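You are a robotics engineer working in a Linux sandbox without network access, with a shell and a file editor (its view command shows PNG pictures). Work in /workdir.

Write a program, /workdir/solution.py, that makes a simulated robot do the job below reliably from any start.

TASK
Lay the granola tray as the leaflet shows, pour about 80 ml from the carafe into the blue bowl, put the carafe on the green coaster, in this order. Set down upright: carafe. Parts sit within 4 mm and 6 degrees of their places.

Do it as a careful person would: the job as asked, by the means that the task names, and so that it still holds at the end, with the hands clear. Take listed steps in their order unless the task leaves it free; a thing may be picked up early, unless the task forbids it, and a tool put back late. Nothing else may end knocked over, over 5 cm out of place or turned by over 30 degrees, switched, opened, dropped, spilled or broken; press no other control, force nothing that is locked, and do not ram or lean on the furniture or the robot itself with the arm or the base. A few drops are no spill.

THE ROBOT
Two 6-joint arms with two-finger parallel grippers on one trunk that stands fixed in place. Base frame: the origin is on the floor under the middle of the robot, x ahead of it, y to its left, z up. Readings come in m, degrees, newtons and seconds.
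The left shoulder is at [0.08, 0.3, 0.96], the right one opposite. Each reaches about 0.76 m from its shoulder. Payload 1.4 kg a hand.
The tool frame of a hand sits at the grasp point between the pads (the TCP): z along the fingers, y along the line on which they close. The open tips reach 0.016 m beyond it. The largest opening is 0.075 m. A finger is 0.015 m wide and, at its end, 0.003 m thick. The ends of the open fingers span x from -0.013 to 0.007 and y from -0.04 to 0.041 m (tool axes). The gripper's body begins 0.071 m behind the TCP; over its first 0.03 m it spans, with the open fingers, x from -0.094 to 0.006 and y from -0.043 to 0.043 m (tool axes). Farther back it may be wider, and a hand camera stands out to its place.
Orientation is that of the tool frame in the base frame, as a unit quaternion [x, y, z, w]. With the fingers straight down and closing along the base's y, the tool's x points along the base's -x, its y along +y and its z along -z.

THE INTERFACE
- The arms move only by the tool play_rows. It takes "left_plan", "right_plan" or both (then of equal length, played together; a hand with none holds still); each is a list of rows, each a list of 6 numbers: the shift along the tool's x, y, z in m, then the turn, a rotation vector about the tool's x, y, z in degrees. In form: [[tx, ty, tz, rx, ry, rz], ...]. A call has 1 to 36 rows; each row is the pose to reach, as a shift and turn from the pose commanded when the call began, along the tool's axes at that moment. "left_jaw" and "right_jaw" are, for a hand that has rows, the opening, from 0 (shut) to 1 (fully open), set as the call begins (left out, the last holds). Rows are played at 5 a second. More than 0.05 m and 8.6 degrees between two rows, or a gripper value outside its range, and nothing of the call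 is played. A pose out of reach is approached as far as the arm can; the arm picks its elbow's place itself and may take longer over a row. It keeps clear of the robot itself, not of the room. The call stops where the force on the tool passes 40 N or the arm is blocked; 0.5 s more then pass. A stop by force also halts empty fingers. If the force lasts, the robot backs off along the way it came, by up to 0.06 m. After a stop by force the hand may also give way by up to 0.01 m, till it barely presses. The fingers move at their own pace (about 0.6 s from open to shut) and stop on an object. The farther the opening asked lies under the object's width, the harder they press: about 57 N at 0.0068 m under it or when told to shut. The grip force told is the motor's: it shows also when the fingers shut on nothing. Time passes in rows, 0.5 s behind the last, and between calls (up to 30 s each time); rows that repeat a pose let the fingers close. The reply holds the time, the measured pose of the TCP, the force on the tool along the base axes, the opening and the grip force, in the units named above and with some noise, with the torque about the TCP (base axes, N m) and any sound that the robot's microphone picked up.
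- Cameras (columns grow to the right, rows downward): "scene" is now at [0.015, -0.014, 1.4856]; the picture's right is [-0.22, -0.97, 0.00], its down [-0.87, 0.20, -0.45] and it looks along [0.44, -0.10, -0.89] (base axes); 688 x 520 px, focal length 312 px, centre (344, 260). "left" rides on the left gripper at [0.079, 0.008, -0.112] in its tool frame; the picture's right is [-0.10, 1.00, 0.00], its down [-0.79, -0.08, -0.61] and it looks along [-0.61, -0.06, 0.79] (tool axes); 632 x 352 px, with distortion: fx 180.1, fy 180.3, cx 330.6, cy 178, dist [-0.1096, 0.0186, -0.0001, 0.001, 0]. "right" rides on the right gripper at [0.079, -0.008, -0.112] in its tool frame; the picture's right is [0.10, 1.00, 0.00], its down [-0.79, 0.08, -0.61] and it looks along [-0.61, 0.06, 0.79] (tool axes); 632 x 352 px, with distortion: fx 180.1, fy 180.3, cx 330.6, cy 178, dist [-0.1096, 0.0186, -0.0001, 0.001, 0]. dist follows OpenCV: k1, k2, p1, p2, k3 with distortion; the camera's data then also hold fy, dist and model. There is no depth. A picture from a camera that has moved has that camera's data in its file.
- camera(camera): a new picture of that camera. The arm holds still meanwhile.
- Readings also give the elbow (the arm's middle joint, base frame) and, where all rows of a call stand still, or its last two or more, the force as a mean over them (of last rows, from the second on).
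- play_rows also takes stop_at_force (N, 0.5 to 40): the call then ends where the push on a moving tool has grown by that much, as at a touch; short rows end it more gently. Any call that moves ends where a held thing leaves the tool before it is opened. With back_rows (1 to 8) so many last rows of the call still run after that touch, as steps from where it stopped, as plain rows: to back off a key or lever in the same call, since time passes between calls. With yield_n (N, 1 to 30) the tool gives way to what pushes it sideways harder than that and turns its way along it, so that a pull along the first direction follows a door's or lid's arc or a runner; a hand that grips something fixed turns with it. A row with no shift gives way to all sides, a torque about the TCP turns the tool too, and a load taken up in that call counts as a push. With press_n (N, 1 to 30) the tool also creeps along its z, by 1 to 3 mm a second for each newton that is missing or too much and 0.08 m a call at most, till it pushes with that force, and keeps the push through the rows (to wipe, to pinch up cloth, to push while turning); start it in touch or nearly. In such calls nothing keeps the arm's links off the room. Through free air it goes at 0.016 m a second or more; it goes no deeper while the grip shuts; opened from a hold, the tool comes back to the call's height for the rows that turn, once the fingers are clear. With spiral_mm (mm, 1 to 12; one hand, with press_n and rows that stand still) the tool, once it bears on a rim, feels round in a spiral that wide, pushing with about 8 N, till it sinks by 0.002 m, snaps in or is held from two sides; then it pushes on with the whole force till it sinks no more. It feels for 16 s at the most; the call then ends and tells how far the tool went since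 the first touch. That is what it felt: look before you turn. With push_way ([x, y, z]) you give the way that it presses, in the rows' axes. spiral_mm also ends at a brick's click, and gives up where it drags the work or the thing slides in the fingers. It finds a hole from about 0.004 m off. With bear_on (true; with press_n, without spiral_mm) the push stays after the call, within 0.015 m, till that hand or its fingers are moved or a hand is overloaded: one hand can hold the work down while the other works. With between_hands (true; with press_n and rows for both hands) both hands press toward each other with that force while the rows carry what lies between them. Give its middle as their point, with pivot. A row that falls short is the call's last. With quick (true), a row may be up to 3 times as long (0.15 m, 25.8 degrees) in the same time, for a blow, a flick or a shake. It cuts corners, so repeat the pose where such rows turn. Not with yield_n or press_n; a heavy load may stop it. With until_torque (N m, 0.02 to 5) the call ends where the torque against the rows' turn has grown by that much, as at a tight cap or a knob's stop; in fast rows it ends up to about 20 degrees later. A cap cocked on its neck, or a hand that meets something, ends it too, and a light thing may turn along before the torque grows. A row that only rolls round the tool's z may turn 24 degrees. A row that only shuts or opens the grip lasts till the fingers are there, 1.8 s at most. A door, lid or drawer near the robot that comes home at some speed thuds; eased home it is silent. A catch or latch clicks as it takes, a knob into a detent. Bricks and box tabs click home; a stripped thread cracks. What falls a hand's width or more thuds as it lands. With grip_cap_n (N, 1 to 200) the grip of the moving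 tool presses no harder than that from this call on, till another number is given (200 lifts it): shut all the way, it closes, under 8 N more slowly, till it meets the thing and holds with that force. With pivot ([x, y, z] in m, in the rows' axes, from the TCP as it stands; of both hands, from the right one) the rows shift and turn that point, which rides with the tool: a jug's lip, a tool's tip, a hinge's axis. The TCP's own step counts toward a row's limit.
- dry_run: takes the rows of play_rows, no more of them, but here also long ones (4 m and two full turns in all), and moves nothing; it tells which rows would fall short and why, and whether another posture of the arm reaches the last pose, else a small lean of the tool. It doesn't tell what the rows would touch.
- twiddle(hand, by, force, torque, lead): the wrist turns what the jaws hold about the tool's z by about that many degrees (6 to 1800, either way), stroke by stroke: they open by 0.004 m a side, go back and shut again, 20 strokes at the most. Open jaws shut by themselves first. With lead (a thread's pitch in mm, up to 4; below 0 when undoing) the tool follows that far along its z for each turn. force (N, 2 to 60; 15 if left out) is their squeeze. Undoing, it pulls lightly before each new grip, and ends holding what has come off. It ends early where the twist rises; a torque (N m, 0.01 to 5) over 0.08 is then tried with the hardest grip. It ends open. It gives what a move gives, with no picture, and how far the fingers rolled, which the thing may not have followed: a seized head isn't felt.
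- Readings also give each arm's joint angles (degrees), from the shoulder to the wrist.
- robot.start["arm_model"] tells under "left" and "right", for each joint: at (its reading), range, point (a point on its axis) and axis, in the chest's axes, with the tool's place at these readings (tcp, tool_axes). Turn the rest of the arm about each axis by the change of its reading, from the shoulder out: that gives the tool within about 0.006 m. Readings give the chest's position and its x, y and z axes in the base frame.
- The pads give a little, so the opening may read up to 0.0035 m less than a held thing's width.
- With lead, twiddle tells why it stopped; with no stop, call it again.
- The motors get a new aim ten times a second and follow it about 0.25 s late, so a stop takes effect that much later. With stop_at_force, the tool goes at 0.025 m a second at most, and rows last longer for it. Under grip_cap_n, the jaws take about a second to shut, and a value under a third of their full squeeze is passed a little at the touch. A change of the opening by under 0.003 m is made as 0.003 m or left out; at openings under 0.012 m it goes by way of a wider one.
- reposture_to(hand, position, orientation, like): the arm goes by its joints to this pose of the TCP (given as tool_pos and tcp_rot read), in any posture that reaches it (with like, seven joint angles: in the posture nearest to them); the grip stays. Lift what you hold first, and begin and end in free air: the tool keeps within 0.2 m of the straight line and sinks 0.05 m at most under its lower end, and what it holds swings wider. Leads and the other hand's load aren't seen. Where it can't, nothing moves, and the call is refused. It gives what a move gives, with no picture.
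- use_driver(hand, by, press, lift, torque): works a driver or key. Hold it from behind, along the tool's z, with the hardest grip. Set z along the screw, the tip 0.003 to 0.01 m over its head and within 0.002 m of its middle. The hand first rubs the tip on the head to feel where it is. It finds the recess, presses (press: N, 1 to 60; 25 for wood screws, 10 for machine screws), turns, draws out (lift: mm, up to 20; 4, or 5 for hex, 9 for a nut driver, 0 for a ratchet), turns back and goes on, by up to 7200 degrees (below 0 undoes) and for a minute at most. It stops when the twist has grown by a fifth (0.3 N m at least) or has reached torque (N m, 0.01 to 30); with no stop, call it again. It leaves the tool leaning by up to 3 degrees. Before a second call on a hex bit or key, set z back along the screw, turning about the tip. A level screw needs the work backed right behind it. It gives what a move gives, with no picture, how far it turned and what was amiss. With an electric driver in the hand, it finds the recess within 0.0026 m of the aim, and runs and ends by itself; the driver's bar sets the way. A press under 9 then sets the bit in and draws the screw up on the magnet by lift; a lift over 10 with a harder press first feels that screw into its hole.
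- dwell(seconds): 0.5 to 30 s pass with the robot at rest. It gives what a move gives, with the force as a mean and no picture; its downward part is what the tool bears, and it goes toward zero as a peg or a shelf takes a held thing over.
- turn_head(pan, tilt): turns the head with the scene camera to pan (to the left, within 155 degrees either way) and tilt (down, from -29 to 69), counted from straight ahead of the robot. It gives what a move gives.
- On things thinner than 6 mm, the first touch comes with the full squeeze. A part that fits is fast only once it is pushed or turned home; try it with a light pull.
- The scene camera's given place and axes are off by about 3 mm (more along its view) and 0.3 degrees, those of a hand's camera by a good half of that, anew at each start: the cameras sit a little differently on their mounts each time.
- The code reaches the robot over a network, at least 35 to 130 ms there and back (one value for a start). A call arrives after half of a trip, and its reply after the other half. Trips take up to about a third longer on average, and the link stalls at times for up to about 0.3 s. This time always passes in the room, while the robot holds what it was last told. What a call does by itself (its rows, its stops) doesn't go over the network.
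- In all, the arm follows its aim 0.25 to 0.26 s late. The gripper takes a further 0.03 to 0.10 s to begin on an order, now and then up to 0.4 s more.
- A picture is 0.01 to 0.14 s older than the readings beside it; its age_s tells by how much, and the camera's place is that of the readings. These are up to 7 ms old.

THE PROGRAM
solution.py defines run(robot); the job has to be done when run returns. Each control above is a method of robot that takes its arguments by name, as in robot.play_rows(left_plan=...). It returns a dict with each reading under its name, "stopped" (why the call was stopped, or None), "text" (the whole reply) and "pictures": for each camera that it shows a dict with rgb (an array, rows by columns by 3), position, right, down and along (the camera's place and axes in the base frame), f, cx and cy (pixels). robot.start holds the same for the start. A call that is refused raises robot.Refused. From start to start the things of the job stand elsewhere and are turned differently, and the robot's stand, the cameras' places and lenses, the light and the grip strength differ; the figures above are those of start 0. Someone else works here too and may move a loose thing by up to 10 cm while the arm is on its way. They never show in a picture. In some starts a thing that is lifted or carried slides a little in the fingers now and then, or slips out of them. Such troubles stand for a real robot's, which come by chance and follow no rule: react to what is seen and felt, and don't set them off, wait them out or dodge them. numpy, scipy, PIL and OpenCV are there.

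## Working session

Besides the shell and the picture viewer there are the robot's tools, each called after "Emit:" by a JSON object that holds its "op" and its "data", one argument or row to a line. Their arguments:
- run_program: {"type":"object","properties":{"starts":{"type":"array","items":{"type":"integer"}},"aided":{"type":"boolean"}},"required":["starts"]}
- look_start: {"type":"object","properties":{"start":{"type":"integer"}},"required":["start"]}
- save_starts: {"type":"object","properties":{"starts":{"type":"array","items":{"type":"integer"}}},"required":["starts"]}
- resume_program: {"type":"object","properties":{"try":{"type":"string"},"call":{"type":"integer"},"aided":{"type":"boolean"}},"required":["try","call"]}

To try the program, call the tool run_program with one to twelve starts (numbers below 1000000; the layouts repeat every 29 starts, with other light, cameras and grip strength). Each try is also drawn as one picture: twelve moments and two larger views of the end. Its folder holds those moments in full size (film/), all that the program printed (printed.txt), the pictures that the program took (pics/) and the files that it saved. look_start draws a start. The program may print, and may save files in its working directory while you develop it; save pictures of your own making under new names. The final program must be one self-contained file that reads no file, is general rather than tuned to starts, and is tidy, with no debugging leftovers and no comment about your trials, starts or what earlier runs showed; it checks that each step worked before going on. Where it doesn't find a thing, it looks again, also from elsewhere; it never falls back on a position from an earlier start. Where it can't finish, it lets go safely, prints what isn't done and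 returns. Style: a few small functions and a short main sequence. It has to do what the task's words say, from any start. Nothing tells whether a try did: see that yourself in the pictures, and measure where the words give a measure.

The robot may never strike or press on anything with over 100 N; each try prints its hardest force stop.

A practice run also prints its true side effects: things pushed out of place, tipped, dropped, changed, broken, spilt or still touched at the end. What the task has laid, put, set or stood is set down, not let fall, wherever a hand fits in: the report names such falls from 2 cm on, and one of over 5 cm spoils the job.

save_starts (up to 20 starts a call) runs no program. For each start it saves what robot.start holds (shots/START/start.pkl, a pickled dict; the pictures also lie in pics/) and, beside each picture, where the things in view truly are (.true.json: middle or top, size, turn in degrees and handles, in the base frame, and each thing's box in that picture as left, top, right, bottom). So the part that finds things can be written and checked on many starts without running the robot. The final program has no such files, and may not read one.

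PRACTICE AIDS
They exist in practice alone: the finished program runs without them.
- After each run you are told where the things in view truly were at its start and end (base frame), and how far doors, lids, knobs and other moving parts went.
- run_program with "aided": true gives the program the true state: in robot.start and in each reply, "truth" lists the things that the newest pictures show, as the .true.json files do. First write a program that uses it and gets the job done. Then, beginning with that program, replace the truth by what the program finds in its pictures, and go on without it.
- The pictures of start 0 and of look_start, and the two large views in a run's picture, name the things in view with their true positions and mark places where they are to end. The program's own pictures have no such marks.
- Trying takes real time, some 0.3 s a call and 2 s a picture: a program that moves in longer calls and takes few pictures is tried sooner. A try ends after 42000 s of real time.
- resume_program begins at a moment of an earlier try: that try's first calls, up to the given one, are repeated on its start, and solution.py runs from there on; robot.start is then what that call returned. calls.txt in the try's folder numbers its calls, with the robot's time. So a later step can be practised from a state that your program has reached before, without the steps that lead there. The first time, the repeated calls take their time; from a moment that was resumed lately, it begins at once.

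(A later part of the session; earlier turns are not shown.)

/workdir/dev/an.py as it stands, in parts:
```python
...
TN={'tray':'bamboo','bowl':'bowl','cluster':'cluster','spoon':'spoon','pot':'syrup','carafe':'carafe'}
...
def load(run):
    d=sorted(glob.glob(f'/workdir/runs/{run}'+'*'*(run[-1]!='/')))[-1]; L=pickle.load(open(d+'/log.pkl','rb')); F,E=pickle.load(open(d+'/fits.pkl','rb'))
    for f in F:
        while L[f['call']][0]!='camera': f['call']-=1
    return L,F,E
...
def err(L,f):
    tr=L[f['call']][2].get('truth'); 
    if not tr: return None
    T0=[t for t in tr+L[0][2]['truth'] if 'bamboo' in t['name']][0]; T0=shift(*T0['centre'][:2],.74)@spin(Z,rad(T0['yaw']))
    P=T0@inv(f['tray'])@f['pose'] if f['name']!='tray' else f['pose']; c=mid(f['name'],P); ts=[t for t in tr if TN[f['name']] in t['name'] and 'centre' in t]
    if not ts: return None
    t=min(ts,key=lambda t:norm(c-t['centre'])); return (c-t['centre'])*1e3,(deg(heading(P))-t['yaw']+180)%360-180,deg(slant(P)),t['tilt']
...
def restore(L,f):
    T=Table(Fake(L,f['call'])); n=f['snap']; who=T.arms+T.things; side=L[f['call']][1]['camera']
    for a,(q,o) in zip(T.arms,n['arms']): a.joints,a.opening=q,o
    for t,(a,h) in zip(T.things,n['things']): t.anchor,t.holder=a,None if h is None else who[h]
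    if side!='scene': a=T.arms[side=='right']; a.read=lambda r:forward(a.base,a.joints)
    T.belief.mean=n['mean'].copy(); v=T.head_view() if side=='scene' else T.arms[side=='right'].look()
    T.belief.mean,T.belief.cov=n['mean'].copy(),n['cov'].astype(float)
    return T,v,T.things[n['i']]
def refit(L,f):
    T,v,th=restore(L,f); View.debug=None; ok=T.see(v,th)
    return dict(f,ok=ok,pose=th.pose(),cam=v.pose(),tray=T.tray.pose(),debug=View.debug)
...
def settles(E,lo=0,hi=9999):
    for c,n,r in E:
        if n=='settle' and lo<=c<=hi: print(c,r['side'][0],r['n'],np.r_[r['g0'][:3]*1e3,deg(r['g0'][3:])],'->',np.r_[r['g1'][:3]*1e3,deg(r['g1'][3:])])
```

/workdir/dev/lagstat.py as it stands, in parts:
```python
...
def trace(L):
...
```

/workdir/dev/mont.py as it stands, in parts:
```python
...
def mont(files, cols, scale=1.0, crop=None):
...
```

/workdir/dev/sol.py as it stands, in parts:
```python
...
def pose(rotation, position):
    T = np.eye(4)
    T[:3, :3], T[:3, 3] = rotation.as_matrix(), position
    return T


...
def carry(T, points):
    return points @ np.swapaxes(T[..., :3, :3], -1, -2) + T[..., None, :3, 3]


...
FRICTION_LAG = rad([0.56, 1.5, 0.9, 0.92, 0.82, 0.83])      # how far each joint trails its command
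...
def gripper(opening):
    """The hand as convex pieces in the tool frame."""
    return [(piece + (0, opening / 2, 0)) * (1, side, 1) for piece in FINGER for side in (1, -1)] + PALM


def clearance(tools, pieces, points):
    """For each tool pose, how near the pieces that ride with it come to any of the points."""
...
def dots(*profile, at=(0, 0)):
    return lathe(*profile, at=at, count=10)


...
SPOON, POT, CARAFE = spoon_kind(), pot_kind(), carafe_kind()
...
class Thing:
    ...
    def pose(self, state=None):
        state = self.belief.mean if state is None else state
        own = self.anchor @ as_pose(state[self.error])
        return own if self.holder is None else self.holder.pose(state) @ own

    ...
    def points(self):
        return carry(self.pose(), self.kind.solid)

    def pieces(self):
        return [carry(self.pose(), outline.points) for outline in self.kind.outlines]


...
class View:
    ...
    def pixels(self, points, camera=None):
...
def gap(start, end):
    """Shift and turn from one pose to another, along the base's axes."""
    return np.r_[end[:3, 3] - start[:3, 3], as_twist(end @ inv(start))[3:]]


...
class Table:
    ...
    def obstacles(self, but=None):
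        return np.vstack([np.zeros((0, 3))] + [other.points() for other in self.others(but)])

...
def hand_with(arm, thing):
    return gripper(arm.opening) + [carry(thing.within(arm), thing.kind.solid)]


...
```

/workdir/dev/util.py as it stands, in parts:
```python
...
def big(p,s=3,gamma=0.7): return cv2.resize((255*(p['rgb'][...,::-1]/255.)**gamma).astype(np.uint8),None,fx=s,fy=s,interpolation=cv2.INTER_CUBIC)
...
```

```bash
cd /workdir/dev; python an.py 024_start11 tray,bowl,spoon 400 600; python - <<'E'
from an import *
L,F,E=load('024_start11')
for i in range(505,532):
    n,k,r=L[i]; b=[t for t in r.get('truth') or [] if 'bowl' in t['name'] or 'spoon' in t['name']]
    print(i,n,len(k.get('right_plan',[])),np.array(r.get('right_tool_pos',[0]))*1e3,r.get('right_ft_force'),r.get('right_opening'),[(t['name'][:8],t.get('centre'),t.get('yaw')) for t in b] if n=='camera' else '')
E
```

```text
== release ['right', 'cluster', 'tray'] 
== look_over ['right'] | 406 tray 207/225  | 406 bowl 108/119  [-0.8 -1.1  1.2] | 408 tray 197/237  | 408 bowl 111/128  [-0.7 -1.1  1.3] 
== survey ['spoon'] | 411 tray 119/122  | 411 spoo 48/48  [ 0.5 -2.4  0.5] y-0.3 
== pick ['right', 'spoon'] | 414 tray 112/123  | 414 bowl 31/40  [-0.5 -1.3  1.3] | 414 spoo 81/98  [-0.3 -2.2  0.5] y-0.4 | 421 tray 140/146  | 421 bowl - FAIL [-0.4 -1.4  1.3] | 421 spoo 103/115  [-0.7 -2.2  0.4] y-0.5 | 428 spoo 110/135  [-0.8 -2.1  0.4] y-0.5 | 433 spoo 98/119  [-1.5 -3.  -0.3] y-0.3 t1/4 | 436 spoo* 103/117  [-0.1 -2.5  0.1] y-0.6 t3/4 
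== set_down ['right', 'spoon'] | 439 spoo* 105/118  [-0.2  1.8 -0.7] y-0.1 | 439 tray 101/122  | 439 bowl 144/164  [-0.4 -1.1  1.3] | 441 tray 101/121  | 441 bowl 143/160  [-0.4 -1.1  1.3] | 441 spoo* 102/118  [-0.  -1.9 -0.2] y-0.2 | 444 tray 88/103  | 444 bowl 141/176  [-0.3 -1.1  1.3] | 444 spoo* 106/117  [ 0.2 -1.8 -0.7] y-0.3 | 446 tray 100/108  | 446 bowl 139/187  [-0.3 -1.1  1.3] | 446 spoo* 101/118  [-0.5 -1.5 -0.6] y-0.0 
== release ['right', 'spoon', 'tray'] 
== look_over ['right'] | 452 tray 181/198  | 452 bowl 90/101  [-0.8 -0.8  1.2] | 452 spoo 90/100  [-0.8 -1.1  1.9] y0.2 | 454 tray 229/245  | 454 bowl 52/55  [-0.8 -1.   1.3] | 454 spoo 100/114  [-0.6 -0.7  0.4] y0.3 
== survey ['spoon'] | 457 tray 111/119  
== pick ['left', 'spoon'] | 461 tray 278/306  | 461 bowl 50/56  [-0.7 -0.8  1.1] | 461 spoo 55/87  [-0.8 -0.4  0.6] y0.3 | 466 tray 289/320  | 466 bowl 43/53  [-0.6 -0.8  1.1] | 466 spoo 62/90  [-0.9 -0.4  0.7] y0.3 | 475 spoo 62/88  [-1.  -0.3  0.7] y0.3 | 480 spoo 47/74  [-1.7  1.2  0.7] y-0.3 t3/2 | 483 spoo* 48/70  [1.  2.8 2.1] y0.2 t3/2 
== set_down ['left', 'spoon'] | 485 spoo* 55/68  [-0.6 -0.8  0.9] y-0.3 t3/5 | 485 tray 254/286  | 485 bowl 47/50  [-0.6 -0.7  1.1] | 487 tray 249/277  | 487 bowl 42/52  [-0.6 -0.8  1.1] | 487 spoo* 48/70  [-0.4 -1.1  0.2] y-0.4 t1/3 | 492 tray 231/272  | 492 bowl 42/50  [-0.6 -0.7  1.1] | 492 spoo* 48/70  [-0.1 -0.9 -0.8] y0.1 t1/2 | 496 tray 211/272  | 496 bowl 38/44  [-0.6 -0.8  1.1] | 496 spoo* 39/70  [ 0.2 -1.4 -0. ] y-0.7 t1/2 
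== release ['left', 'spoon', 'tray'] 
== look_over ['left'] | 503 tray 210/229  | 503 bowl 67/73  [-0.7 -0.9  1.1] | 503 spoo 49/101  [-0.6 -0.8  1.5] y-1.0 | 505 tray 233/248  | 505 bowl 54/61  [-0.4 -1.   1.1] | 505 spoo 51/107  [ 0.1 -0.9  0.6] y-0.8 
== survey ['spoon'] | 508 tray 114/119  
== pick ['right', 'spoon'] | 511 tray 241/254  | 511 bowl 42/57  [-0.7 -1.   1.1] | 511 spoo 79/87  [-0.3 -0.8  0.5] y-0.5 | 515 tray 272/284  | 515 bowl 51/56  [-0.7 -0.9  1.1] | 515 spoo 81/93  [-0.4 -0.8  0.6] y-0.4 | 519 spoo 81/96  [-0.5 -0.7  0.6] y-0.3 | 524 spoo 60/69  [-0.5 -1.3  0.7] y-0.7 | 527 spoo* 50/72  [-2.1 -0.   0.1] y0.0 t1/2 
== set_down ['right', 'spoon'] | 529 spoo* 51/73  [ -0.4   0.5 -15.5] y-0.0 t2/11 | 529 tray 259/302  | 529 bowl 0/75 FAIL [ -6.7 163.9  -9.9] t0/172 | 531 tray 258/301  | 531 bowl 1/74 FAIL [ -7.7 163.9  -9.9] t0/172 | 531 spoo* 55/75  [ -0.7   2.9 -16.8] y0.9 t1/11 | 537 tray 255/304  | 537 bowl 1/77 FAIL [ -7.7 163.9  -9.9] t0/172 | 537 spoo* 40/75  [  3.4   3.2 -26.2] y1.9 t3/21 | 548 tray 257/304  | 548 bowl 3/75 FAIL [ -7.8 165.9  -8.9] t0/172 | 548 spoo* 48/76  [  4.2   3.1 -31.7] y2.6 t1/25 
== release ['right', 'spoon', 'tray'] 
== look_over ['right'] | 557 tray 167/226  | 557 spoo 43/105  [ 1.5 -8.7  3.2] y-5.1 t0/32 | 559 tray 160/203  | 559 spoo 39/114  [ 1.5 -8.7  3. ] y-5.3 t0/32 
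== survey ['spoon'] | 562 tray 108/122  
== pick ['right', 'spoon'] | 565 tray 232/282  | 565 bowl 2/73 FAIL [ -6.8 165.6  -9.9] t0/172 | 565 spoo 32/107 FAIL [ 1.8 -8.7  3. ] y-5.3 t0/32 | 565 spoo 58/108  [-0.2 -3.7  3.3] y-3.2 t0/32 | 570 tray 235/309  | 570 bowl 10/72 FAIL [ -7.8 165.6  -9.9] t0/172 | 570 spoo 73/122  [-0.4 -3.4  3.3] y-2.9 t0/32 | 577 spoo 99/132  [-2.3  1.5  6.1] y0.9 t0/10 | 584 spoo 80/103  [-2.3  2.4  7.1] y0.8 t2/10 | 587 spoo* 92/95  [-2.9  2.9  2.6] y0.0 t5/10 
== set_down ['right', 'spoon'] | 589 spoo* 95/97  [-1.4 -0.4  1.2] y-0.1 t2/6 | 589 tray 269/334  | 589 bowl 5/93 FAIL [-14.8 174.6  -7.9] t0/172 | 591 tray 270/330  | 591 bowl 14/92 FAIL [-14.8 174.6  -7.9] t0/172 | 591 spoo* 95/99  [-1.2  0.2 -0.2] y-0.0 t1/4 | 597 tray 277/351  | 597 bowl 2/85 FAIL [-14.8 174.6  -7.9] t0/172 | 597 spoo* 81/97  [-1.  -0.1 -2.6] y-1.3 t1/5
505 camera 0 [0.] None None [('blue bow', [0.542, -0.095, 0.772], -69.0), ('breakfas', [0.527, -0.02, 0.76], -14.0)]
506 play_rows 0 [ 159.1 -573.6 1015.8] [-0.2, 1.1, -0.1] 0.0291 
507 turn_head 0 [ 159.1 -573.6 1015.8] [-0.7, 0.4, -0.9] 0.0291 
508 camera 0 [0.] None None [('blue bow', [0.542, -0.095, 0.772], -69.0), ('breakfas', [0.527, -0.02, 0.76], -14.0)]
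509 play_rows 3 [ 159.1 -573.6 1015.8] [0.0, 0.2, 0.5] 0.0429 
510 play_rows 28 [455.   -2.1 848.6] [-4.6, -4.4, -0.6] 0.0429 
511 camera 0 [0.] None None [('blue bow', [0.542, -0.095, 0.772], -69.0), ('breakfas', [0.527, -0.02, 0.76], -14.0)]
512 play_rows 3 [455.   -1.9 848.7] [-4.1, -4.1, -0.9] 0.0429 
513 play_rows 7 [464.8  -2.2 807.5] [0.1, 0.8, 1.2] 0.0429 
514 play_rows 3 [465.   -4.2 807.3] [1.3, 1.4, 0.4] 0.0429 
515 camera 0 [0.] None None [('blue bow', [0.542, -0.095, 0.772], -69.0), ('breakfas', [0.527, -0.02, 0.76], -14.0)]
516 play_rows 3 [464.9  -4.4 807.1] [0.8, 0.5, 0.2] 0.0319 
517 play_rows 7 [468.5  -7.1 769.9] [-1.8, -0.4, 3.6] 0.0319 
518 play_rows 3 [470.1  -5.3 769.8] [-1.4, -1.0, 4.1] 0.0319 
519 camera 0 [0.] None None [('blue bow', [0.542, -0.095, 0.772], -69.0), ('breakfas', [0.527, -0.02, 0.76], -14.0)]
520 play_rows 3 [469.6  -4.4 769.9] [1.0, 0.9, 5.9] 0.0319 
521 play_rows 3 [470.4  -5.7 770. ] [2.6, 3.6, 6.8] 0.0319 
522 play_rows 3 [470.1  -5.5 770.1] [2.5, 2.7, 6.6] 0.0321 
523 play_rows 3 [469.9  -7.1 770.1] [2.5, 1.8, 5.2] 0.0207 
524 camera 0 [0.] None None [('blue bow', [0.542, -0.095, 0.772], -69.0), ('breakfas', [0.527, -0.02, 0.76], -13.0)]
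525 play_rows 2 [469.7  -6.7 770.2] [2.5, 1.8, 5.7] 0.0207 
526 play_rows 7 [466.6  -8.5 787.9] [0.4, -0.2, -3.0] 0.0207 
527 camera 0 [0.] None None [('blue bow', [0.542, -0.095, 0.772], -69.0), ('breakfas', [0.524, -0.023, 0.776], -13.0)]
528 play_rows 23 [ 481.5 -210.4  797. ] [0.3, 0.0, 1.9] 0.0207 
529 camera 0 [0.] None None [('blue bow', [0.548, -0.26, 0.783], 91.0), ('breakfas', [0.538, -0.207, 0.802], 3.0)]
530 play_rows 5 [ 483.4 -211.3  797.3] [3.6, 1.8, -0.3] 0.0207 
531 camera 0 [0.] None None [('blue bow', [0.549, -0.26, 0.783], 91.0), ('breakfas', [0.54, -0.206, 0.801], 3.0)]
```

```bash
cd /workdir/dev; cat > path.py <<'E'
"""path.py RUN call: believed clearance along the commanded rows of a call"""
from an import *
from lagstat import trace
L,F,E=load(sys.argv[1]); c=int(sys.argv[2]); side='left' if 'left_plan' in L[c][1] else 'right'
f=[f for f in F if f['call']<c][-1]; T,v,th=restore(L,f); a=T.arms[side=='right']; out,bases=trace(L); tr=[t for t in out[side] if t[0]==c][0]
held=[t for t in T.things if t.holder is a]; pieces=hand_with(a,held[0]) if held else gripper(a.opening); ob=T.obstacles(held[0] if held else None)
q=a.joints.copy()
for cmd in tr[1]:
    q=np.clip(q,cmd-FRICTION_LAG,cmd+FRICTION_LAG); P=a.pose(joints=q)
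    print((P[:3,3]*1e3).round(),deg(q).round(),'gap %.0f'%(1e3*clearance(P[None],pieces,ob)[0]),(carry(P,pieces[-1])[:,2].min()*1e3).round())
E
sed -i "s/    if side!='scene': a=T.arms\[side=='right'\]; a.read=lambda r:forward(a.base,a.joints)/    if side!='scene': a=T.arms[side=='right']; a.note=lambda r:0; a.lash=np.zeros(6)/" an.py; python path.py 024_start11 528
```

```text
[472. -10. 791.] [38. 55. 66. 46. 17. 48.] gap -1 769.0
[472. -10. 796.] [38. 55. 66. 47. 17. 48.] gap 1 774.0
[472. -10. 804.] [38. 54. 65. 48. 17. 48.] gap -3 782.0
[472. -10. 815.] [38. 53. 64. 50. 17. 48.] gap -2 792.0
[472. -10. 828.] [38. 52. 63. 52. 17. 48.] gap 11 805.0
[473. -17. 837.] [37. 51. 64. 52. 16. 47.] gap 21 815.0
[474. -33. 838.] [35. 48. 69. 49. 16. 44.] gap 21 816.0
[475. -51. 839.] [33. 45. 73. 47. 15. 40.] gap 22 817.0
[477. -69. 837.] [31. 43. 78. 43. 14. 37.] gap 19 815.0
[478. -88. 838.] [29. 41. 81. 41. 13. 33.] gap 20 815.0
[ 479. -108.  839.] [27. 39. 85. 39. 12. 30.] gap 21 817.0
[ 481. -127.  837.] [24. 37. 88. 37. 10. 26.] gap 20 815.0
[ 482. -145.  837.] [22. 36. 90. 35.  9. 22.] gap 20 815.0
[ 484. -163.  838.] [20. 35. 92. 34.  8. 19.] gap 22 816.0
[ 485. -180.  838.] [18. 34. 94. 33.  7. 15.] gap 25 816.0
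[ 486. -194.  835.] [16. 34. 95. 32.  6. 12.] gap 30 812.0
[ 487. -200.  823.] [15. 34. 96. 30.  5. 11.] gap 27 801.0
[ 487. -206.  814.] [14. 35. 97. 28.  5. 10.] gap 29 792.0
[ 487. -210.  807.] [13. 36. 98. 26.  5.  9.] gap 28 785.0
[ 487. -212.  803.] [13. 36. 99. 25.  4.  8.] gap 24 780.0
[ 487. -213.  801.] [13. 36. 99. 25.  4.  8.] gap 23 779.0
[ 487. -213.  801.] [13. 36. 99. 25.  4.  8.] gap 23 779.0
[ 487. -213.  801.] [13. 36. 99. 25.  4.  8.] gap 23 779.0
```

```bash
cd /workdir/dev; python - <<'E'
from an import *
L,F,E=load('024_start6')
for i in list(range(44,56))+list(range(160,230)):
    n,k,r=L[i]
    if n=='camera': print(i,k['camera'][0],[tuple(np.round(np.array(t['centre'])*1e3).astype(int).tolist()) for t in r['truth'] if 'cluster' in t['name']],[(f['ok'],(f['pose'][:3,3]*1e3).round().astype(int).tolist()) for f in F if f['call']==i and f['name']=='cluster'])
print([(c,n,r) for c,n,r in E if 140<c<230 and n in('pick','survey','let_go','set_down')][:1]); print([(c,n) for c,n,r in E if 140<c<230 and n!='settle'])
E
python - <<'E'
import sys; sys.path.insert(0,'/workdir/dev')
from an import *
L,F,E=load('024_start6')
cs=[i for i in range(172,230) if L[i][0]=='camera']; print(cs)
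ims=[cv2.resize(list(L[c][2]['pictures'].values())[0]['rgb'][...,::-1].copy(),(632,400)) for c in (cs[0],cs[1],cs[-3],cs[-1])]
cv2.imwrite('/workdir/dev/a.png',U.mont(ims,2,1))
E
```

```text
45 l [(424, 369, 755), (409, 298, 755), (432, 230, 755)] []
47 l [(424, 369, 755), (409, 298, 755), (432, 230, 755)] []
50 s [(424, 369, 755), (409, 298, 755), (432, 230, 755)] [(True, [433, 361, 744]), (True, [440, 221, 744]), (True, [416, 290, 744])]
53 l [(480, 324, 755), (409, 298, 755), (432, 230, 755)] [(False, [432, 361, 744]), (False, [432, 361, 744])]
163 r [(480, -94, 763), (419, 297, 755), (590, -15, 763)] [(True, [596, -24, 755])]
166 r [(480, -94, 763), (419, 297, 755), (590, -15, 763)] [(None, [596, -24, 755])]
168 r [(480, -94, 763), (419, 297, 755), (590, -15, 763)] [(None, [596, -24, 755])]
171 r [(480, -94, 763), (419, 297, 755), (589, -16, 784)] [(True, [595, -26, 773])]
178 r [(480, -94, 763), (419, 297, 755), (554, -59, 757)] [(True, [426, 289, 744])]
181 s [(480, -94, 763), (419, 297, 755), (554, -59, 757)] []
183 s [(480, -94, 763), (419, 297, 755), (554, -59, 757)] []
185 s [(480, -94, 763), (419, 297, 755), (554, -59, 757)] []
187 r [(480, -94, 763), (419, 297, 755), (554, -59, 757)] []
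190 l [(480, -94, 763), (419, 297, 755), (554, -59, 757)] []
192 l [(480, -94, 763), (419, 297, 755), (554, -59, 757)] []
194 l [(480, -94, 763), (419, 297, 755)] []
196 l [(480, -94, 763), (419, 297, 755)] []
199 r [(480, -94, 763), (419, 297, 755)] []
201 r [(480, -94, 763), (419, 297, 755)] []
203 r [(480, -94, 763), (419, 297, 755)] []
205 r [(480, -94, 763), (419, 297, 755)] []
207 r [(480, -94, 763), (419, 297, 755)] [(True, [427, 289, 744])]
210 s [(480, -94, 763), (419, 297, 755)] []
212 s [(480, -94, 763), (419, 297, 755)] []
214 s [(480, -94, 763), (419, 297, 755)] []
216 r [(480, -94, 763), (419, 297, 755)] []
219 l [(480, -94, 763), (419, 297, 755), (554, -59, 757)] []
221 l [(480, -94, 763), (419, 297, 755), (554, -59, 757)] [(False, [423, -156, 750])]
226 r [(480, -94, 763), (419, 297, 755), (554, -59, 757)] [(False, [423, -156, 750]), (False, [423, -156, 750])]
229 r [(480, -94, 763), (419, 297, 755), (554, -59, 757)] [(True, [428, 290, 744])]
[(145, 'survey', ['cluster'])]
[(141, 'look_over'), (145, 'survey'), (148, 'pick'), (171, 'set_down'), (172, 'TROUBLE set_down'), (172, 'let_go'), (176, 'survey'), (205, 'TROUBLE survey'), (205, 'let_go'), (205, 'survey'), (221, 'pick'), (226, 'TROUBLE pick'), (226, 'let_go'), (227, 'survey')]
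[178, 181, 183, 185, 187, 190, 192, 194, 196, 199, 201, 203, 205, 207, 210, 212, 214, 216, 219, 221, 226, 229]
```

View /workdir/dev/a.png

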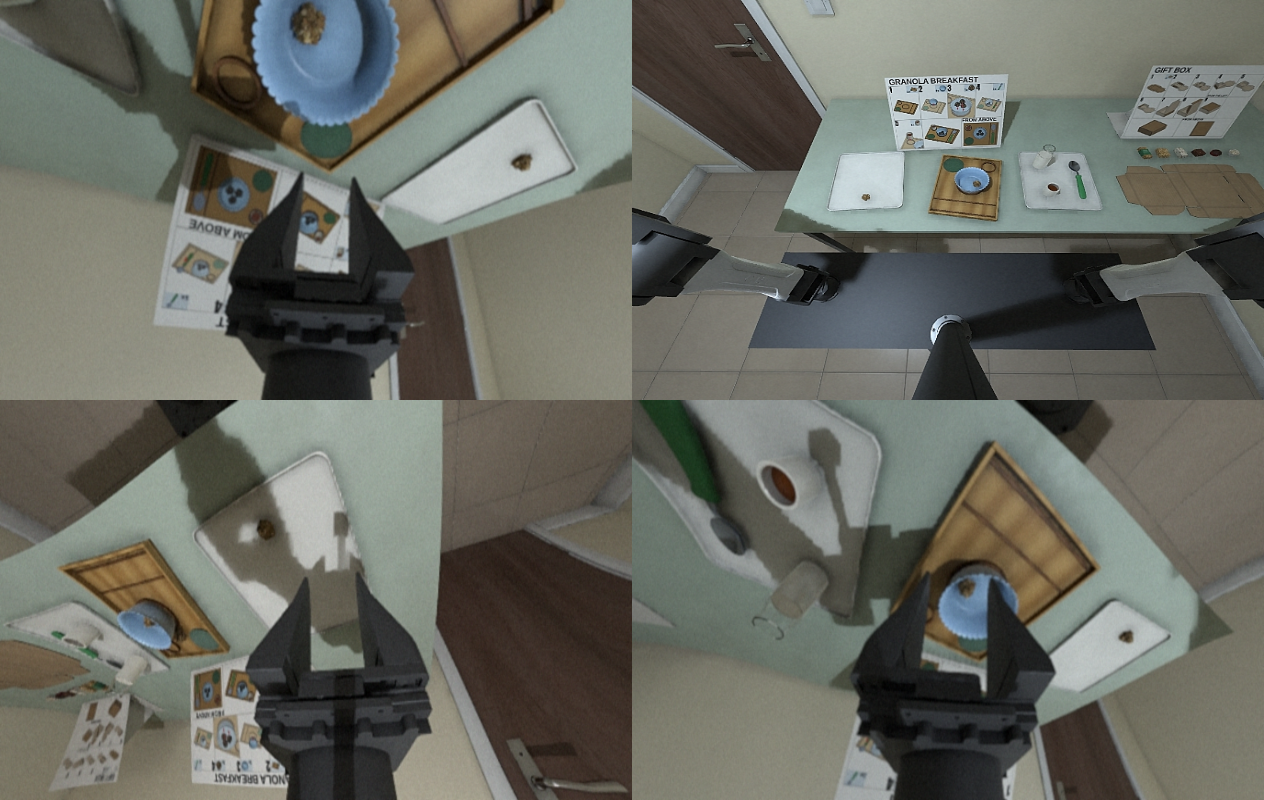

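```bash
cd /workdir/dev; python - <<'E'
from an import *
for d in sorted(glob.glob('/workdir/runs/02[1234]*')):
    L,F,E=load(d.split('/')[-1]+'/')
    for i,(n,k,r) in enumerate(L):
        if r.get('stopped') and 'left the tool' in r['stopped']:
            s='left' if 'left_plan' in k else 'right'; p=[e for e in E if e[1]=='pick' and e[0]<i][-1]; j=max(j for j in range(i) if L[j][1] and L[j][1].get(s+'_jaw')==0)
            print(d[-11:],i,p[2][1],'calls since grip',i-j,'time since grip %.1f'%(r['time_s']-L[j][2]['time_s']),r['stopped'][:20],len(k[s+'_plan']),'open',[(L[m][2][s+'_opening'],L[m][2][s+'_grip_force']) for m in range(j,i+1) if L[m][0]=='play_rows'][-3:],'z',r[s+'_tool_pos'][2])
E
python an.py 024_start6 show 163:cluster 171:cluster
```

```text
/021_start0 294 spoon calls since grip 5 time since grip 4.7 stopped in row 4 (ri 4 open [(0.0179, 21.7), (0.0179, 21.8), (0.0047, 0.1)] z 0.7972
/022_start2 104 cluster calls since grip 81 time since grip 123.6 stopped in row 3 (le 3 open [(0.0423, 0.1), (0.0423, 0.1), (0.0196, 2.1)] z 0.7724
/022_start2 126 cluster calls since grip 3 time since grip 2.8 stopped in row 4 (le 7 open [(0.0272, 6.7), (0.0272, 6.5), (0.013, 0.0)] z 0.7871
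/023_start1 291 spoon calls since grip 5 time since grip 6.7 stopped in row 11 (l 36 open [(0.0207, 21.3), (0.0207, 21.0), (0.0, 0.0)] z 0.8299
/023_start1 1197 cluster calls since grip 3 time since grip 2.9 stopped in row 4 (ri 7 open [(0.0326, 3.2), (0.0323, 1.8), (0.016, 0.0)] z 0.788
/023_start2 484 carafe calls since grip 3 time since grip 3.0 stopped in row 7 (le 7 open [(0.0504, 44.9), (0.0504, 44.9), (0.0413, 42.4)] z 0.8662
/024_start6 172 cluster calls since grip 5 time since grip 6.8 stopped in row 9 (ri 15 open [(0.027, 5.8), (0.027, 6.3), (0.0008, 0.1)] z 0.8284
```

View /workdir/dev/a.png

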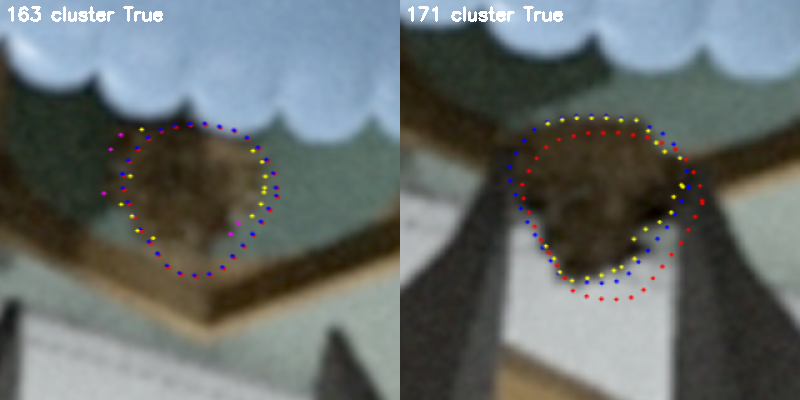

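```bash
cd /workdir/dev; python an.py 024_start0 carafe 380 640; python - <<'E'
from an import *
for run,c in (('024_start6',178),('022_start2',135)):
    L,F,E=load(run); print([(t['centre'],t['tilt']) for r in L[c:c+6] for t in r[2].get('truth') or [] if 'cluster' in t['name']][:3])
L,F,E=load('024_start0'); settles(E,560,582)
for i in range(565,590):
    n,k,r=L[i]; print(i,n[:4],np.array(r.get('left_tool_pos',[0]))*1e3,r.get('left_ft_force'),r.get('left_opening'),[(t.get('centre'),t.get('tilt')) for t in r.get('truth') or [] if 'carafe' in t['name']])
E
```

```text
381 cara 91/120  [ 2.1 -0.8  1.2] | 385 cara 96/133  [ 2.  -0.7  1.2] | 389 cara 99/126  [ 1.9 -0.6  1.3] | 391 cara 80/107  [ 2.2 -0.   1.4] | 394 cara* 83/113  [ 2.7 -0.3 -2.9] 
== pour ['right'] | 398 cara* 70/115  [ 0.8 -0.2 -3.7] t2/2 | 400 cara* 85/112  [-2.1  3.3 -0.5] t45/45 | 405 cara* 77/112  [ 0.4  0.1 -3.6] t10/9 | 407 cara* 68/112  [ 0.5  0.2 -3.5] | 409 cara* 90/112  [ 0.7  0.2 -1.3] t45/44 | 414 cara* 79/112  [ 0.2  0.7 -3. ] t10/9 | 416 cara* 71/112  [ 0.4 -0.5 -3.5] 
== set_down ['right', 'carafe'] | 419 cara* 69/117  [-0.   0.4 -5.2] | 421 cara* 74/115  [ 0.1  0.8 -5.1] t1/2 | 428 cara* 77/113  [ 0.2  0.3 -4.1] t0/2 | 433 cara* 81/113  [-0.3  0.1 -4. ] t0/2 
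== release ['right', 'carafe', 'tray'] 
== look_over ['right'] | 443 cara 91/108  [-0.4 -1.5  1.9] | 445 cara 82/108  [-0.6 -1.2  1.6] 
== survey ['carafe'] 
== pick ['left', 'carafe'] | 451 cara 77/120  [-0.2 -1.1  0.2] | 457 cara 91/133  [-0.2 -1.   0.1] | 462 cara 98/126  [-0.2 -1.   0.2] | 466 cara 72/105  [ 1.3 -0.1  0.2] | 469 cara* 68/108  [ 1.8  1.1 -0.6] t1/1 
== set_down ['left', 'carafe'] | 471 cara* 80/114  [ 0.6  0.3 -4.1] | 473 cara* 82/115  [-0.1 -0.4 -3.3] | 478 cara* 78/115  [-0.5  0.3 -3.8] t1/1 | 484 cara* 81/113  [ 0.2  0.1 -3.4] 
== release ['left', 'carafe', 'tray'] 
== look_over ['left'] | 493 cara 76/96  [-1.9 -0.5  1.8] | 495 cara 67/95  [-1.4 -0.2  0.6] 
== survey ['carafe'] 
== pick ['left', 'carafe'] | 501 cara 88/120  [-1.2 -0.1  0.2] | 505 cara 92/135  [-1.1 -0.   0.2] | 509 cara 95/126  [-1.1  0.   0.2] | 511 cara 72/104  [-0.7 -0.4  0.3] | 514 cara* 76/113  [ 1.3  0.9 -3.8] 
== set_down ['left', 'carafe'] | 516 cara* 82/113  [-0.9 -0.  -3.5] | 518 cara* 83/113  [ 0.   1.  -3.1] | 526 cara* 75/113  [ 0.2  0.7 -3.2] | 532 cara* 81/113  [ 0.3  1.4 -3.5] 
== release ['left', 'carafe', 'tray'] 
== look_over ['left'] | 541 cara 35/95  [ 5.4 -0.2  4.2] | 543 cara 20/93 FAIL [ 5.2 -0.   4.2] | 543 cara 72/94  [-1.1  3.9  4.2] 
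== survey ['carafe'] 
== pick ['left', 'carafe'] | 549 cara 83/118  [-0.8  3.1  2.6] | 553 cara 92/133  [-0.7  2.8  2. ] | 557 cara 98/126  [-0.7  2.8  1.9] | 559 cara 75/104  [-0.8  3.   1.9] | 562 cara* 79/113  [ 0.7  3.4 -1.5] t1/2 
== set_down ['left', 'carafe'] | 564 cara* 80/114  [-0.4  1.3 -2.3] | 566 cara* 79/114  [ 0.5  2.1 -2.9] t1/2 | 571 cara* 76/114  [-0.3  2.1 -3.1] t1/1 | 577 cara* 83/113  [ 0.1  2.2 -2.9] 
== release ['left', 'carafe', 'tray'] 
== look_over ['left'] | 585 cara 73/95  [-0.7 -0.7  1.3] | 587 cara 83/106  [-0.9 -0.3  0.8] 
== survey ['carafe'] 
== pick ['left', 'carafe'] | 595 cara 81/120  [-1.1 -0.4  0.3] | 599 cara 91/133  [-1.1 -0.3  0.2] | 603 cara 91/127  [-1.1 -0.3  0.2] | 605 cara 76/105  [-0.3 -0.8  0.3] | 608 cara* 78/114  [ 0.4  1.4 -2.9] t1/1 
== set_down ['left', 'carafe'] | 610 cara* 77/113  [ 0.7  1.5 -3.1] | 612 cara* 81/113  [-0.2  1.5 -3.4] t1/1 | 616 cara* 74/113  [-0.4  1.3 -3.2] | 620 cara* 82/114  [ 0.1  0.8 -3.6] t1/1 
== release ['left', 'carafe', 'tray'] 
== look_over ['left'] | 628 cara 68/95  [-1.3 -0.5  1.4] | 630 cara 79/106  [-1.2 -0.3  0.4] 
== survey ['carafe'] 
== pick ['left', 'carafe'] | 636 cara 85/120  [-1.2 -0.3  0.1]
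[([0.48, -0.094, 0.763], 0), ([0.419, 0.297, 0.755], 0), ([0.554, -0.059, 0.757], 122)]
[([0.411, 0.283, 0.755], 0), ([0.395, 0.216, 0.755], 0), ([0.51, -0.093, 0.763], 0)]
569 l 3 [-5.4  2.3 -5.1  0.7  1.1 -0. ] -> [ 0.6  0.6 -1.5 -0.1 -0.1  0.2]
575 l 4 [-4.4  2.2 -4.9  0.5  0.9  0.1] -> [ 0.4  0.  -1.7 -0.3  0.3  0.6]
579 l 2 [-3.7  1.8 -3.6  0.3  0.8  0.1] -> [ 0.3 -0.5 -0.8 -0.3 -0.3  0.1]
565 play [470.2  -2.3 847.9] [-0.4, -0.2, -0.1] 0.0515 [([0.471, -0.006, 0.842], 2)]
566 came [0.] None None [([0.471, -0.006, 0.842], 2)]
567 play [469.3  -1.4 846.6] [0.1, -0.8, -0.9] 0.0515 [([0.47, -0.006, 0.84], 1)]
568 play [466.5   0.4 844.3] [-0.7, 0.6, -1.8] 0.0515 [([0.467, -0.004, 0.838], 0)]
569 play [465.6  -1.4 844.4] [0.1, 0.7, -1.7] 0.0515 [([0.467, -0.004, 0.838], 0)]
570 play [469.6  -2.1 831.1] [0.8, -0.1, -0.2] 0.0515 [([0.471, -0.006, 0.825], 1)]
571 came [0.] None None [([0.471, -0.006, 0.825], 1)]
572 play [467.9  -0.7 829.2] [0.6, 0.7, -0.4] 0.0515 [([0.469, -0.005, 0.823], 1)]
573 play [467.   -0.8 828.9] [0.3, 0.0, -0.8] 0.0515 [([0.468, -0.005, 0.822], 0)]
574 play [465.9   1.  827.6] [0.9, -0.2, -1.6] 0.0515 [([0.466, -0.004, 0.821], 0)]
575 play [465.4  -0.8 827.8] [0.4, 0.2, -3.2] 0.0515 [([0.467, -0.004, 0.821], 1)]
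576 play [469.2  -0.8 822. ] [-0.6, 0.2, 1.0] 0.0515 [([0.47, -0.006, 0.816], 1)]
577 came [0.] None None [([0.47, -0.006, 0.816], 1)]
578 play [468.9  -1.  822.1] [-0.5, -0.7, -1.6] 0.0515 [([0.47, -0.006, 0.816], 1)]
579 play [466.4   0.9 819.3] [-0.6, 0.8, -2.1] 0.0515 [([0.467, -0.004, 0.813], 0)]
580 play [461.8   3.2 814.9] [-0.9, 0.4, 0.5] 0.0515 [([0.462, -0.002, 0.809], 2)]
581 play [461.8   3.4 814.8] [0.4, -2.0, 0.3] 0.0749 [([0.461, -0.001, 0.808], 0)]
582 play [460.1  20.  849. ] [4.2, -1.7, -1.6] 0.0749 [([0.461, -0.001, 0.808], 0)]
583 play [456.4  34.7 881.1] [1.0, -1.3, -1.0] 0.0749 [([0.461, -0.001, 0.808], 0)]
584 play [448.   -9.2 900.2] [0.0, 0.2, 0.5] 0.0749 [([0.461, -0.001, 0.808], 0)]
585 came [0.] None None [([0.461, -0.001, 0.808], 0)]
586 play [457.4   1.3 867.9] [-1.7, -0.6, 1.2] 0.0749 [([0.461, -0.001, 0.808], 0)]
587 came [0.] None None [([0.461, -0.001, 0.808], 0)]
588 play [ 157.4  570.6 1015.1] [-0.4, -3.2, -2.1] 0.0749 [([0.461, -0.001, 0.808], 0)]
589 turn [ 157.4  570.7 1015.2] [-0.8, -2.6, -1.4] 0.0749 [([0.461, -0.001, 0.808], 0)]
```

```bash
cd /workdir/dev; python - <<'E'
from an import *
import sol
all_=list(CARAFE.outlines)
for run,calls in (('024_start0',(394,469,514,562)),('024_start17',None),('024_start1',None),('024_start20',None)):
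    L,F,E=load(run); fs=[f for f in F if f['name']=='carafe']; first=[f for g,f in zip(fs,fs[1:]) if f['held'] and not g['held']]
    for f in first:
        out=[]; T,v,th=restore(L,f); out.append('prior %s'%err(L,dict(f,pose=th.pose(),tray=T.tray.pose()))[0])
        for idx in ([0],[1],[2],[0,1],[0,2],[0,1,2]):
            CARAFE.outlines=[all_[i] for i in idx]; g=refit(L,f); d=g['debug']; out.append('%s %s%s'%(idx,err(L,g)[0],d['swell'] if d and len(idx)==3 else ''))
        print(run,f['call'],' '.join(out))
CARAFE.outlines=all_
E
python an.py 024_start0 full 394:carafe 577:carafe
```

```text
024_start0 394 prior [ 2.8 -0.2  1.4] [0] [ 2.8 -0.2  1.4] [1] [ 3.1 -0.5  1.1] [2] [ 2.  -0.1 -2.4] [0, 1] [ 2.7 -0.2  1.3] [0, 2] [ 2.  -0.1 -2.4] [0, 1, 2] [ 2.7 -0.3 -2.9][ 0.  -0.2  0. ]
024_start0 469 prior [2.1 0.5 0.2] [0] [2.1 0.5 0.2] [1] [ 1.8  1.1 -0.4] [2] [2.1 0.5 0.2] [0, 1] [ 1.9  0.9 -0.5] [0, 2] [2.1 0.5 0.2] [0, 1, 2] [ 1.8  1.1 -0.6][0.  0.2 0. ]
024_start0 514 prior [ 1.2  0.5 -0. ] [0] [ 1.2  0.5 -0. ] [1] [ 1.2  0.9 -3.9] [2] [ 2.8  1.6 -3. ] [0, 1] [ 1.2  0.8 -3.9] [0, 2] [ 2.8  1.6 -3. ] [0, 1, 2] [ 1.3  0.9 -3.8][-0.  0. -0.]
024_start0 562 prior [0.5 3.3 2.4] [0] [0.5 3.3 2.4] [1] [ 0.7  3.2 -1.6] [2] [ 2.   4.1 -0.8] [0, 1] [ 0.7  3.3 -1.6] [0, 2] [ 1.9  4.1 -0.8] [0, 1, 2] [ 0.7  3.4 -1.5][-0.  -0.2  0. ]
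024_start0 608 prior [0.3 0.8 0.9] [0] [0.3 0.8 0.9] [1] [ 0.2  1.5 -2.9] [2] [ 2.   1.9 -2.5] [0, 1] [ 0.3  1.4 -3. ] [0, 2] [ 2.   2.  -2.4] [0, 1, 2] [ 0.4  1.4 -2.9][-0.   0.1 -0. ]
024_start0 657 prior [-0.5 -1.4 -0.1] [0] [-0.5 -1.4 -0.1] [1] [-0.5 -0.8 -3.8] [2] [-0.2 -1.1 -2. ] [0, 1] [-0.5 -0.8 -3.8] [0, 2] [-0.5 -1.4 -0.1] [0, 1, 2] [-0.5 -0.7 -3.9][0.  0.1 0. ]
024_start17 430 prior [-2.6 -3.   0.4] [0] [-2.6 -3.   0.4] [1] [-2.3 -3.1 -0.3] [2] [-2.9 -2.9 -0.2] [0, 1] [-3.  -3.6  0.1] [0, 2] [-2.6 -3.   0.4] [0, 1, 2] [-3.  -3.7  0. ][-0.  -0.2  0. ]
024_start17 505 prior [ 2.1 -0.8  0.4] [0] [ 2.1 -0.8  0.4] [1] [ 1.7 -0.  -3.5] [2] [ 1.6 -0.1 -3.8] [0, 1] [ 1.6 -0.1 -3.5] [0, 2] [ 2.1 -0.8  0.4] [0, 1, 2] [ 1.6  0.3 -3.5][0.  0.1 0.1]
024_start17 554 prior [-0.7  0.1  2.2] [0] [-0.7  0.1  2.2] [1] [-0.7  0.2 -1.8] [2] [-0.4  0.9 -1.5] [0, 1] [-0.6  0.2 -1.9] [0, 2] [-0.4  0.8 -1.5] [0, 1, 2] [-0.6  0.3 -1.9][ 0.  -0.1  0. ]
024_start1 430 prior [-2.6 -3.   0.4] [0] [-2.6 -3.   0.4] [1] [-2.3 -3.1 -0.3] [2] [-2.9 -2.9 -0.2] [0, 1] [-3.  -3.6  0.1] [0, 2] [-2.6 -3.   0.4] [0, 1, 2] [-3.  -3.7  0. ][-0.  -0.2  0. ]
024_start1 505 prior [ 2.1 -0.8  0.4] [0] [ 2.1 -0.8  0.4] [1] [ 1.7 -0.  -3.5] [2] [ 1.6 -0.1 -3.8] [0, 1] [ 1.6 -0.1 -3.5] [0, 2] [ 2.1 -0.8  0.4] [0, 1, 2] [ 1.6  0.3 -3.5][0.  0.1 0.1]
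024_start1 554 prior [-0.7  0.1  2.2] [0] [-0.7  0.1  2.2] [1] [-0.7  0.2 -1.8] [2] [-0.4  0.9 -1.5] [0, 1] [-0.6  0.2 -1.9] [0, 2] [-0.4  0.8 -1.5] [0, 1, 2] [-0.6  0.3 -1.9][ 0.  -0.1  0. ]
024_start20 311 prior [-0.2 -1.2  2.5] [0] [-0.2 -1.2  2.5] [1] [ 0.  -0.9  1.7] [2] [-0.2 -1.2  2.5] [0, 1] [-0.7 -1.5  2.4] [0, 2] [-0.2 -1.2  2.5] [0, 1, 2] [-0.8 -1.5  2.3][-0.1 -0.3  0. ]
```

View /workdir/dev/a.png

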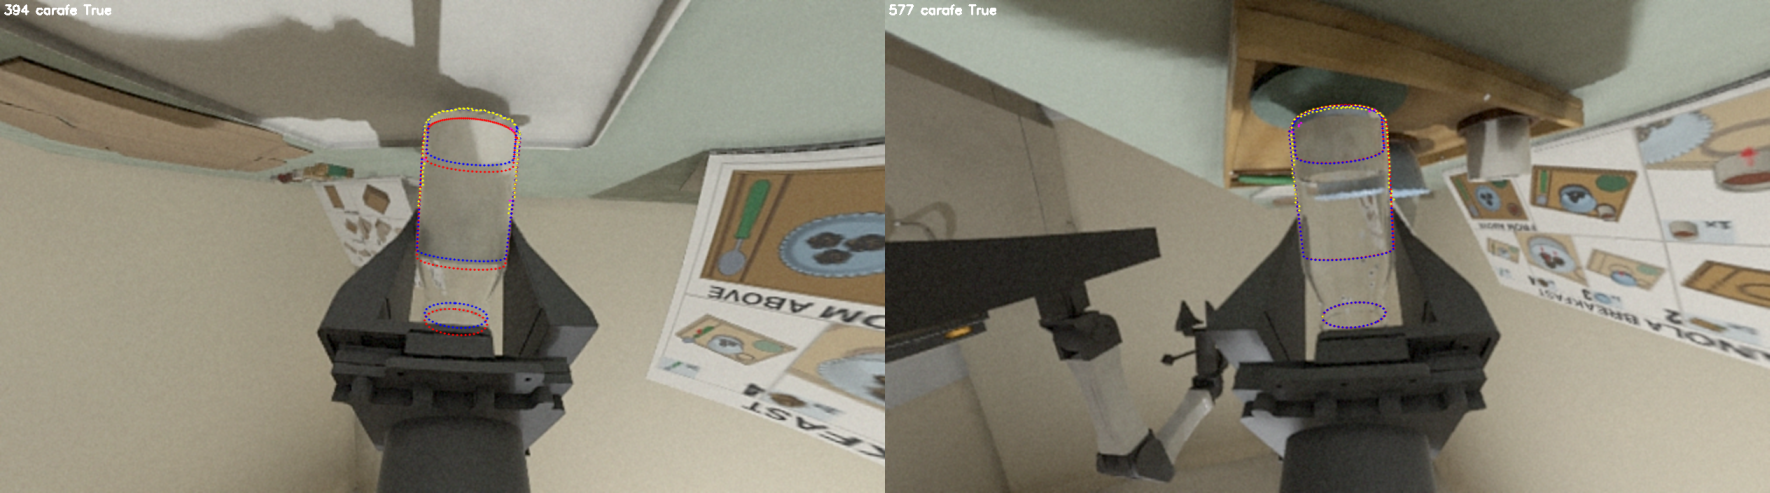

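```bash
cd /workdir/dev; cat > slides.py <<'E'
"""true place of the held thing against the tool's reading, jumps between calls"""
from an import *
for run in sys.argv[1:]:
  for d in sorted(glob.glob(f'/workdir/runs/{run}*')):
    L,F,E=load(d.split('/')[-1]+'/'); out=[]
    for c,n,r in E:
        if n!='pick': continue
        s,name=r[:2]; end=[e[0] for e in E if e[0]>c and e[1] in('release','let_go')]
        if not end: continue
        js=[j for j in range(c,end[0]) if L[j][1] and L[j][1].get(s+'_jaw')==0]
        if not js: continue
        prev=None
        for j in range(js[0],end[0]):
            r=L[j][2]
            if L[j][0]!='play_rows' or r['stopped']: continue
            P=pose(Rotation.from_quat(r[s+'_tcp_rot']),r[s+'_tool_pos']); ts=[t for t in r.get('truth') or [] if TN[name] in t['name'] and 'centre' in t]
            if not ts: continue
            t=min(ts,key=lambda t:norm(P[:3,3]-t['centre'])); x=(inv(P)@[*t['centre'],1])[:3]*1e3
            if prev is not None and norm(x-prev[0])>3+25*norm(P[:3,3]-prev[1])+.15*deg(norm(gap(P,prev[2])[3:])): out.append('%s@%d(+%d)%s'%(name[:3],j,j-js[0],(P[:3,:3]@(x-prev[0])).round()))
            prev=x,P[:3,3],P
    print(d.split('/')[-1],' '.join(out))
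E
python slides.py 021 022 023 024
```

```text
021_start0 car@434(+6)[-2.  4. -1.] car@512(+3)[-1. -0. -5.] car@803(+47)[-3. -0. -4.]
021_start1 
021_start3 
022_start1 
022_start2 bow@28(+5)[ 7. 13. -3.] clu@153(+5)[ 3. 11. -2.]
022_start3 
022_start4 pot@282(+8)[-3.  3. -1.]
023_start0 
023_start1 clu@163(+7)[-3. -2. -1.] pot@659(+3)[-3.  2. -2.]
023_start2 bow@28(+5)[ 6. 12. -4.] clu@81(+7)[ 1. -3.  0.] clu@126(+5)[ 5. 13. -2.]
023_start5 spo@306(+8)[-1.  3. -2.]
024_start0 pot@350(+8)[-2.  3.  0.] car@472(+7)[2. 3. 1.]
024_start1 bow@40(+15)[ 3.  3. -1.] clu@82(+8)[-3. -2. -1.] clu@309(+7)[-2. -2.  0.] spo@357(+8)[-1.  3.  5.] spo@363(+14)[-1.  1.  4.]
024_start11 clu@391(+7)[ 2. -3. -0.] spo@482(+3)[-3. -2. -2.] spo@528(+5)[-3.  1. 17.] spo@536(+13)[-3. -1.  9.] spo@590(+7)[ 1. -3.  1.] spo@707(+19)[-1.  4.  1.]
024_start17 clu@85(+12)[ 1. -1.  4.] clu@130(+5)[ 5. 10. -4.] clu@132(+7)[-3. -3. -3.] clu@134(+9)[2. 1. 3.] clu@179(+7)[-1. -3. -1.] pot@390(+11)[ 0. -2.  3.] car@508(+7)[2. 3. 2.]
024_start20 clu@99(+5)[-24.  -9.  11.] clu@149(+7)[-3. -2. -1.] clu@185(+5)[23.  4.  8.] spo@225(+5)[  2. -24.   1.] spo@227(+7)[-1.  3. -2.] car@313(+6)[ 11. -13.  13.] car@318(+11)[9. 0. 4.] car@327(+20)[ 9. -0.  5.] car@334(+27)[ 8. -9. -8.] car@344(+37)[-1.  3. -1.]
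024_start6 
```

```bash
cd /workdir/dev; python - <<'E'
from an import *
ims=[]
for run,cs in (('024_start0',(391,394,398,416,577)),('024_start17',(430,434,505)),('024_start20',(311,315))):
    L,F,E=load(run)
    for c in cs:
        f=[f for f in F if f['call']<=c and f['name']=='carafe'][-1]; T,v,th=restore(L,f); p=list(L[f['call']][2]['pictures'].values())[0]
        im=U.big(p,4,.75); uv=v.pixels(carry(th.pose(),CARAFE.outlines[0].points[::3])); U.dots(im,uv,4,(0,0,255),1)
        e=cv2.resize(cv2.Canny((v.free*255).astype(np.uint8),50,100),None,fx=4,fy=4,interpolation=0); im[::2,::2][e[::2,::2]>0]=(0,255,0)
        cc=uv.mean(0); ims.append(cv2.getRectSubPix(im,(360,300),tuple((cc+(0,-10))*4)))
cv2.imwrite('a.png',U.mont(ims,5,1))
E
```

```text
(no output)
```

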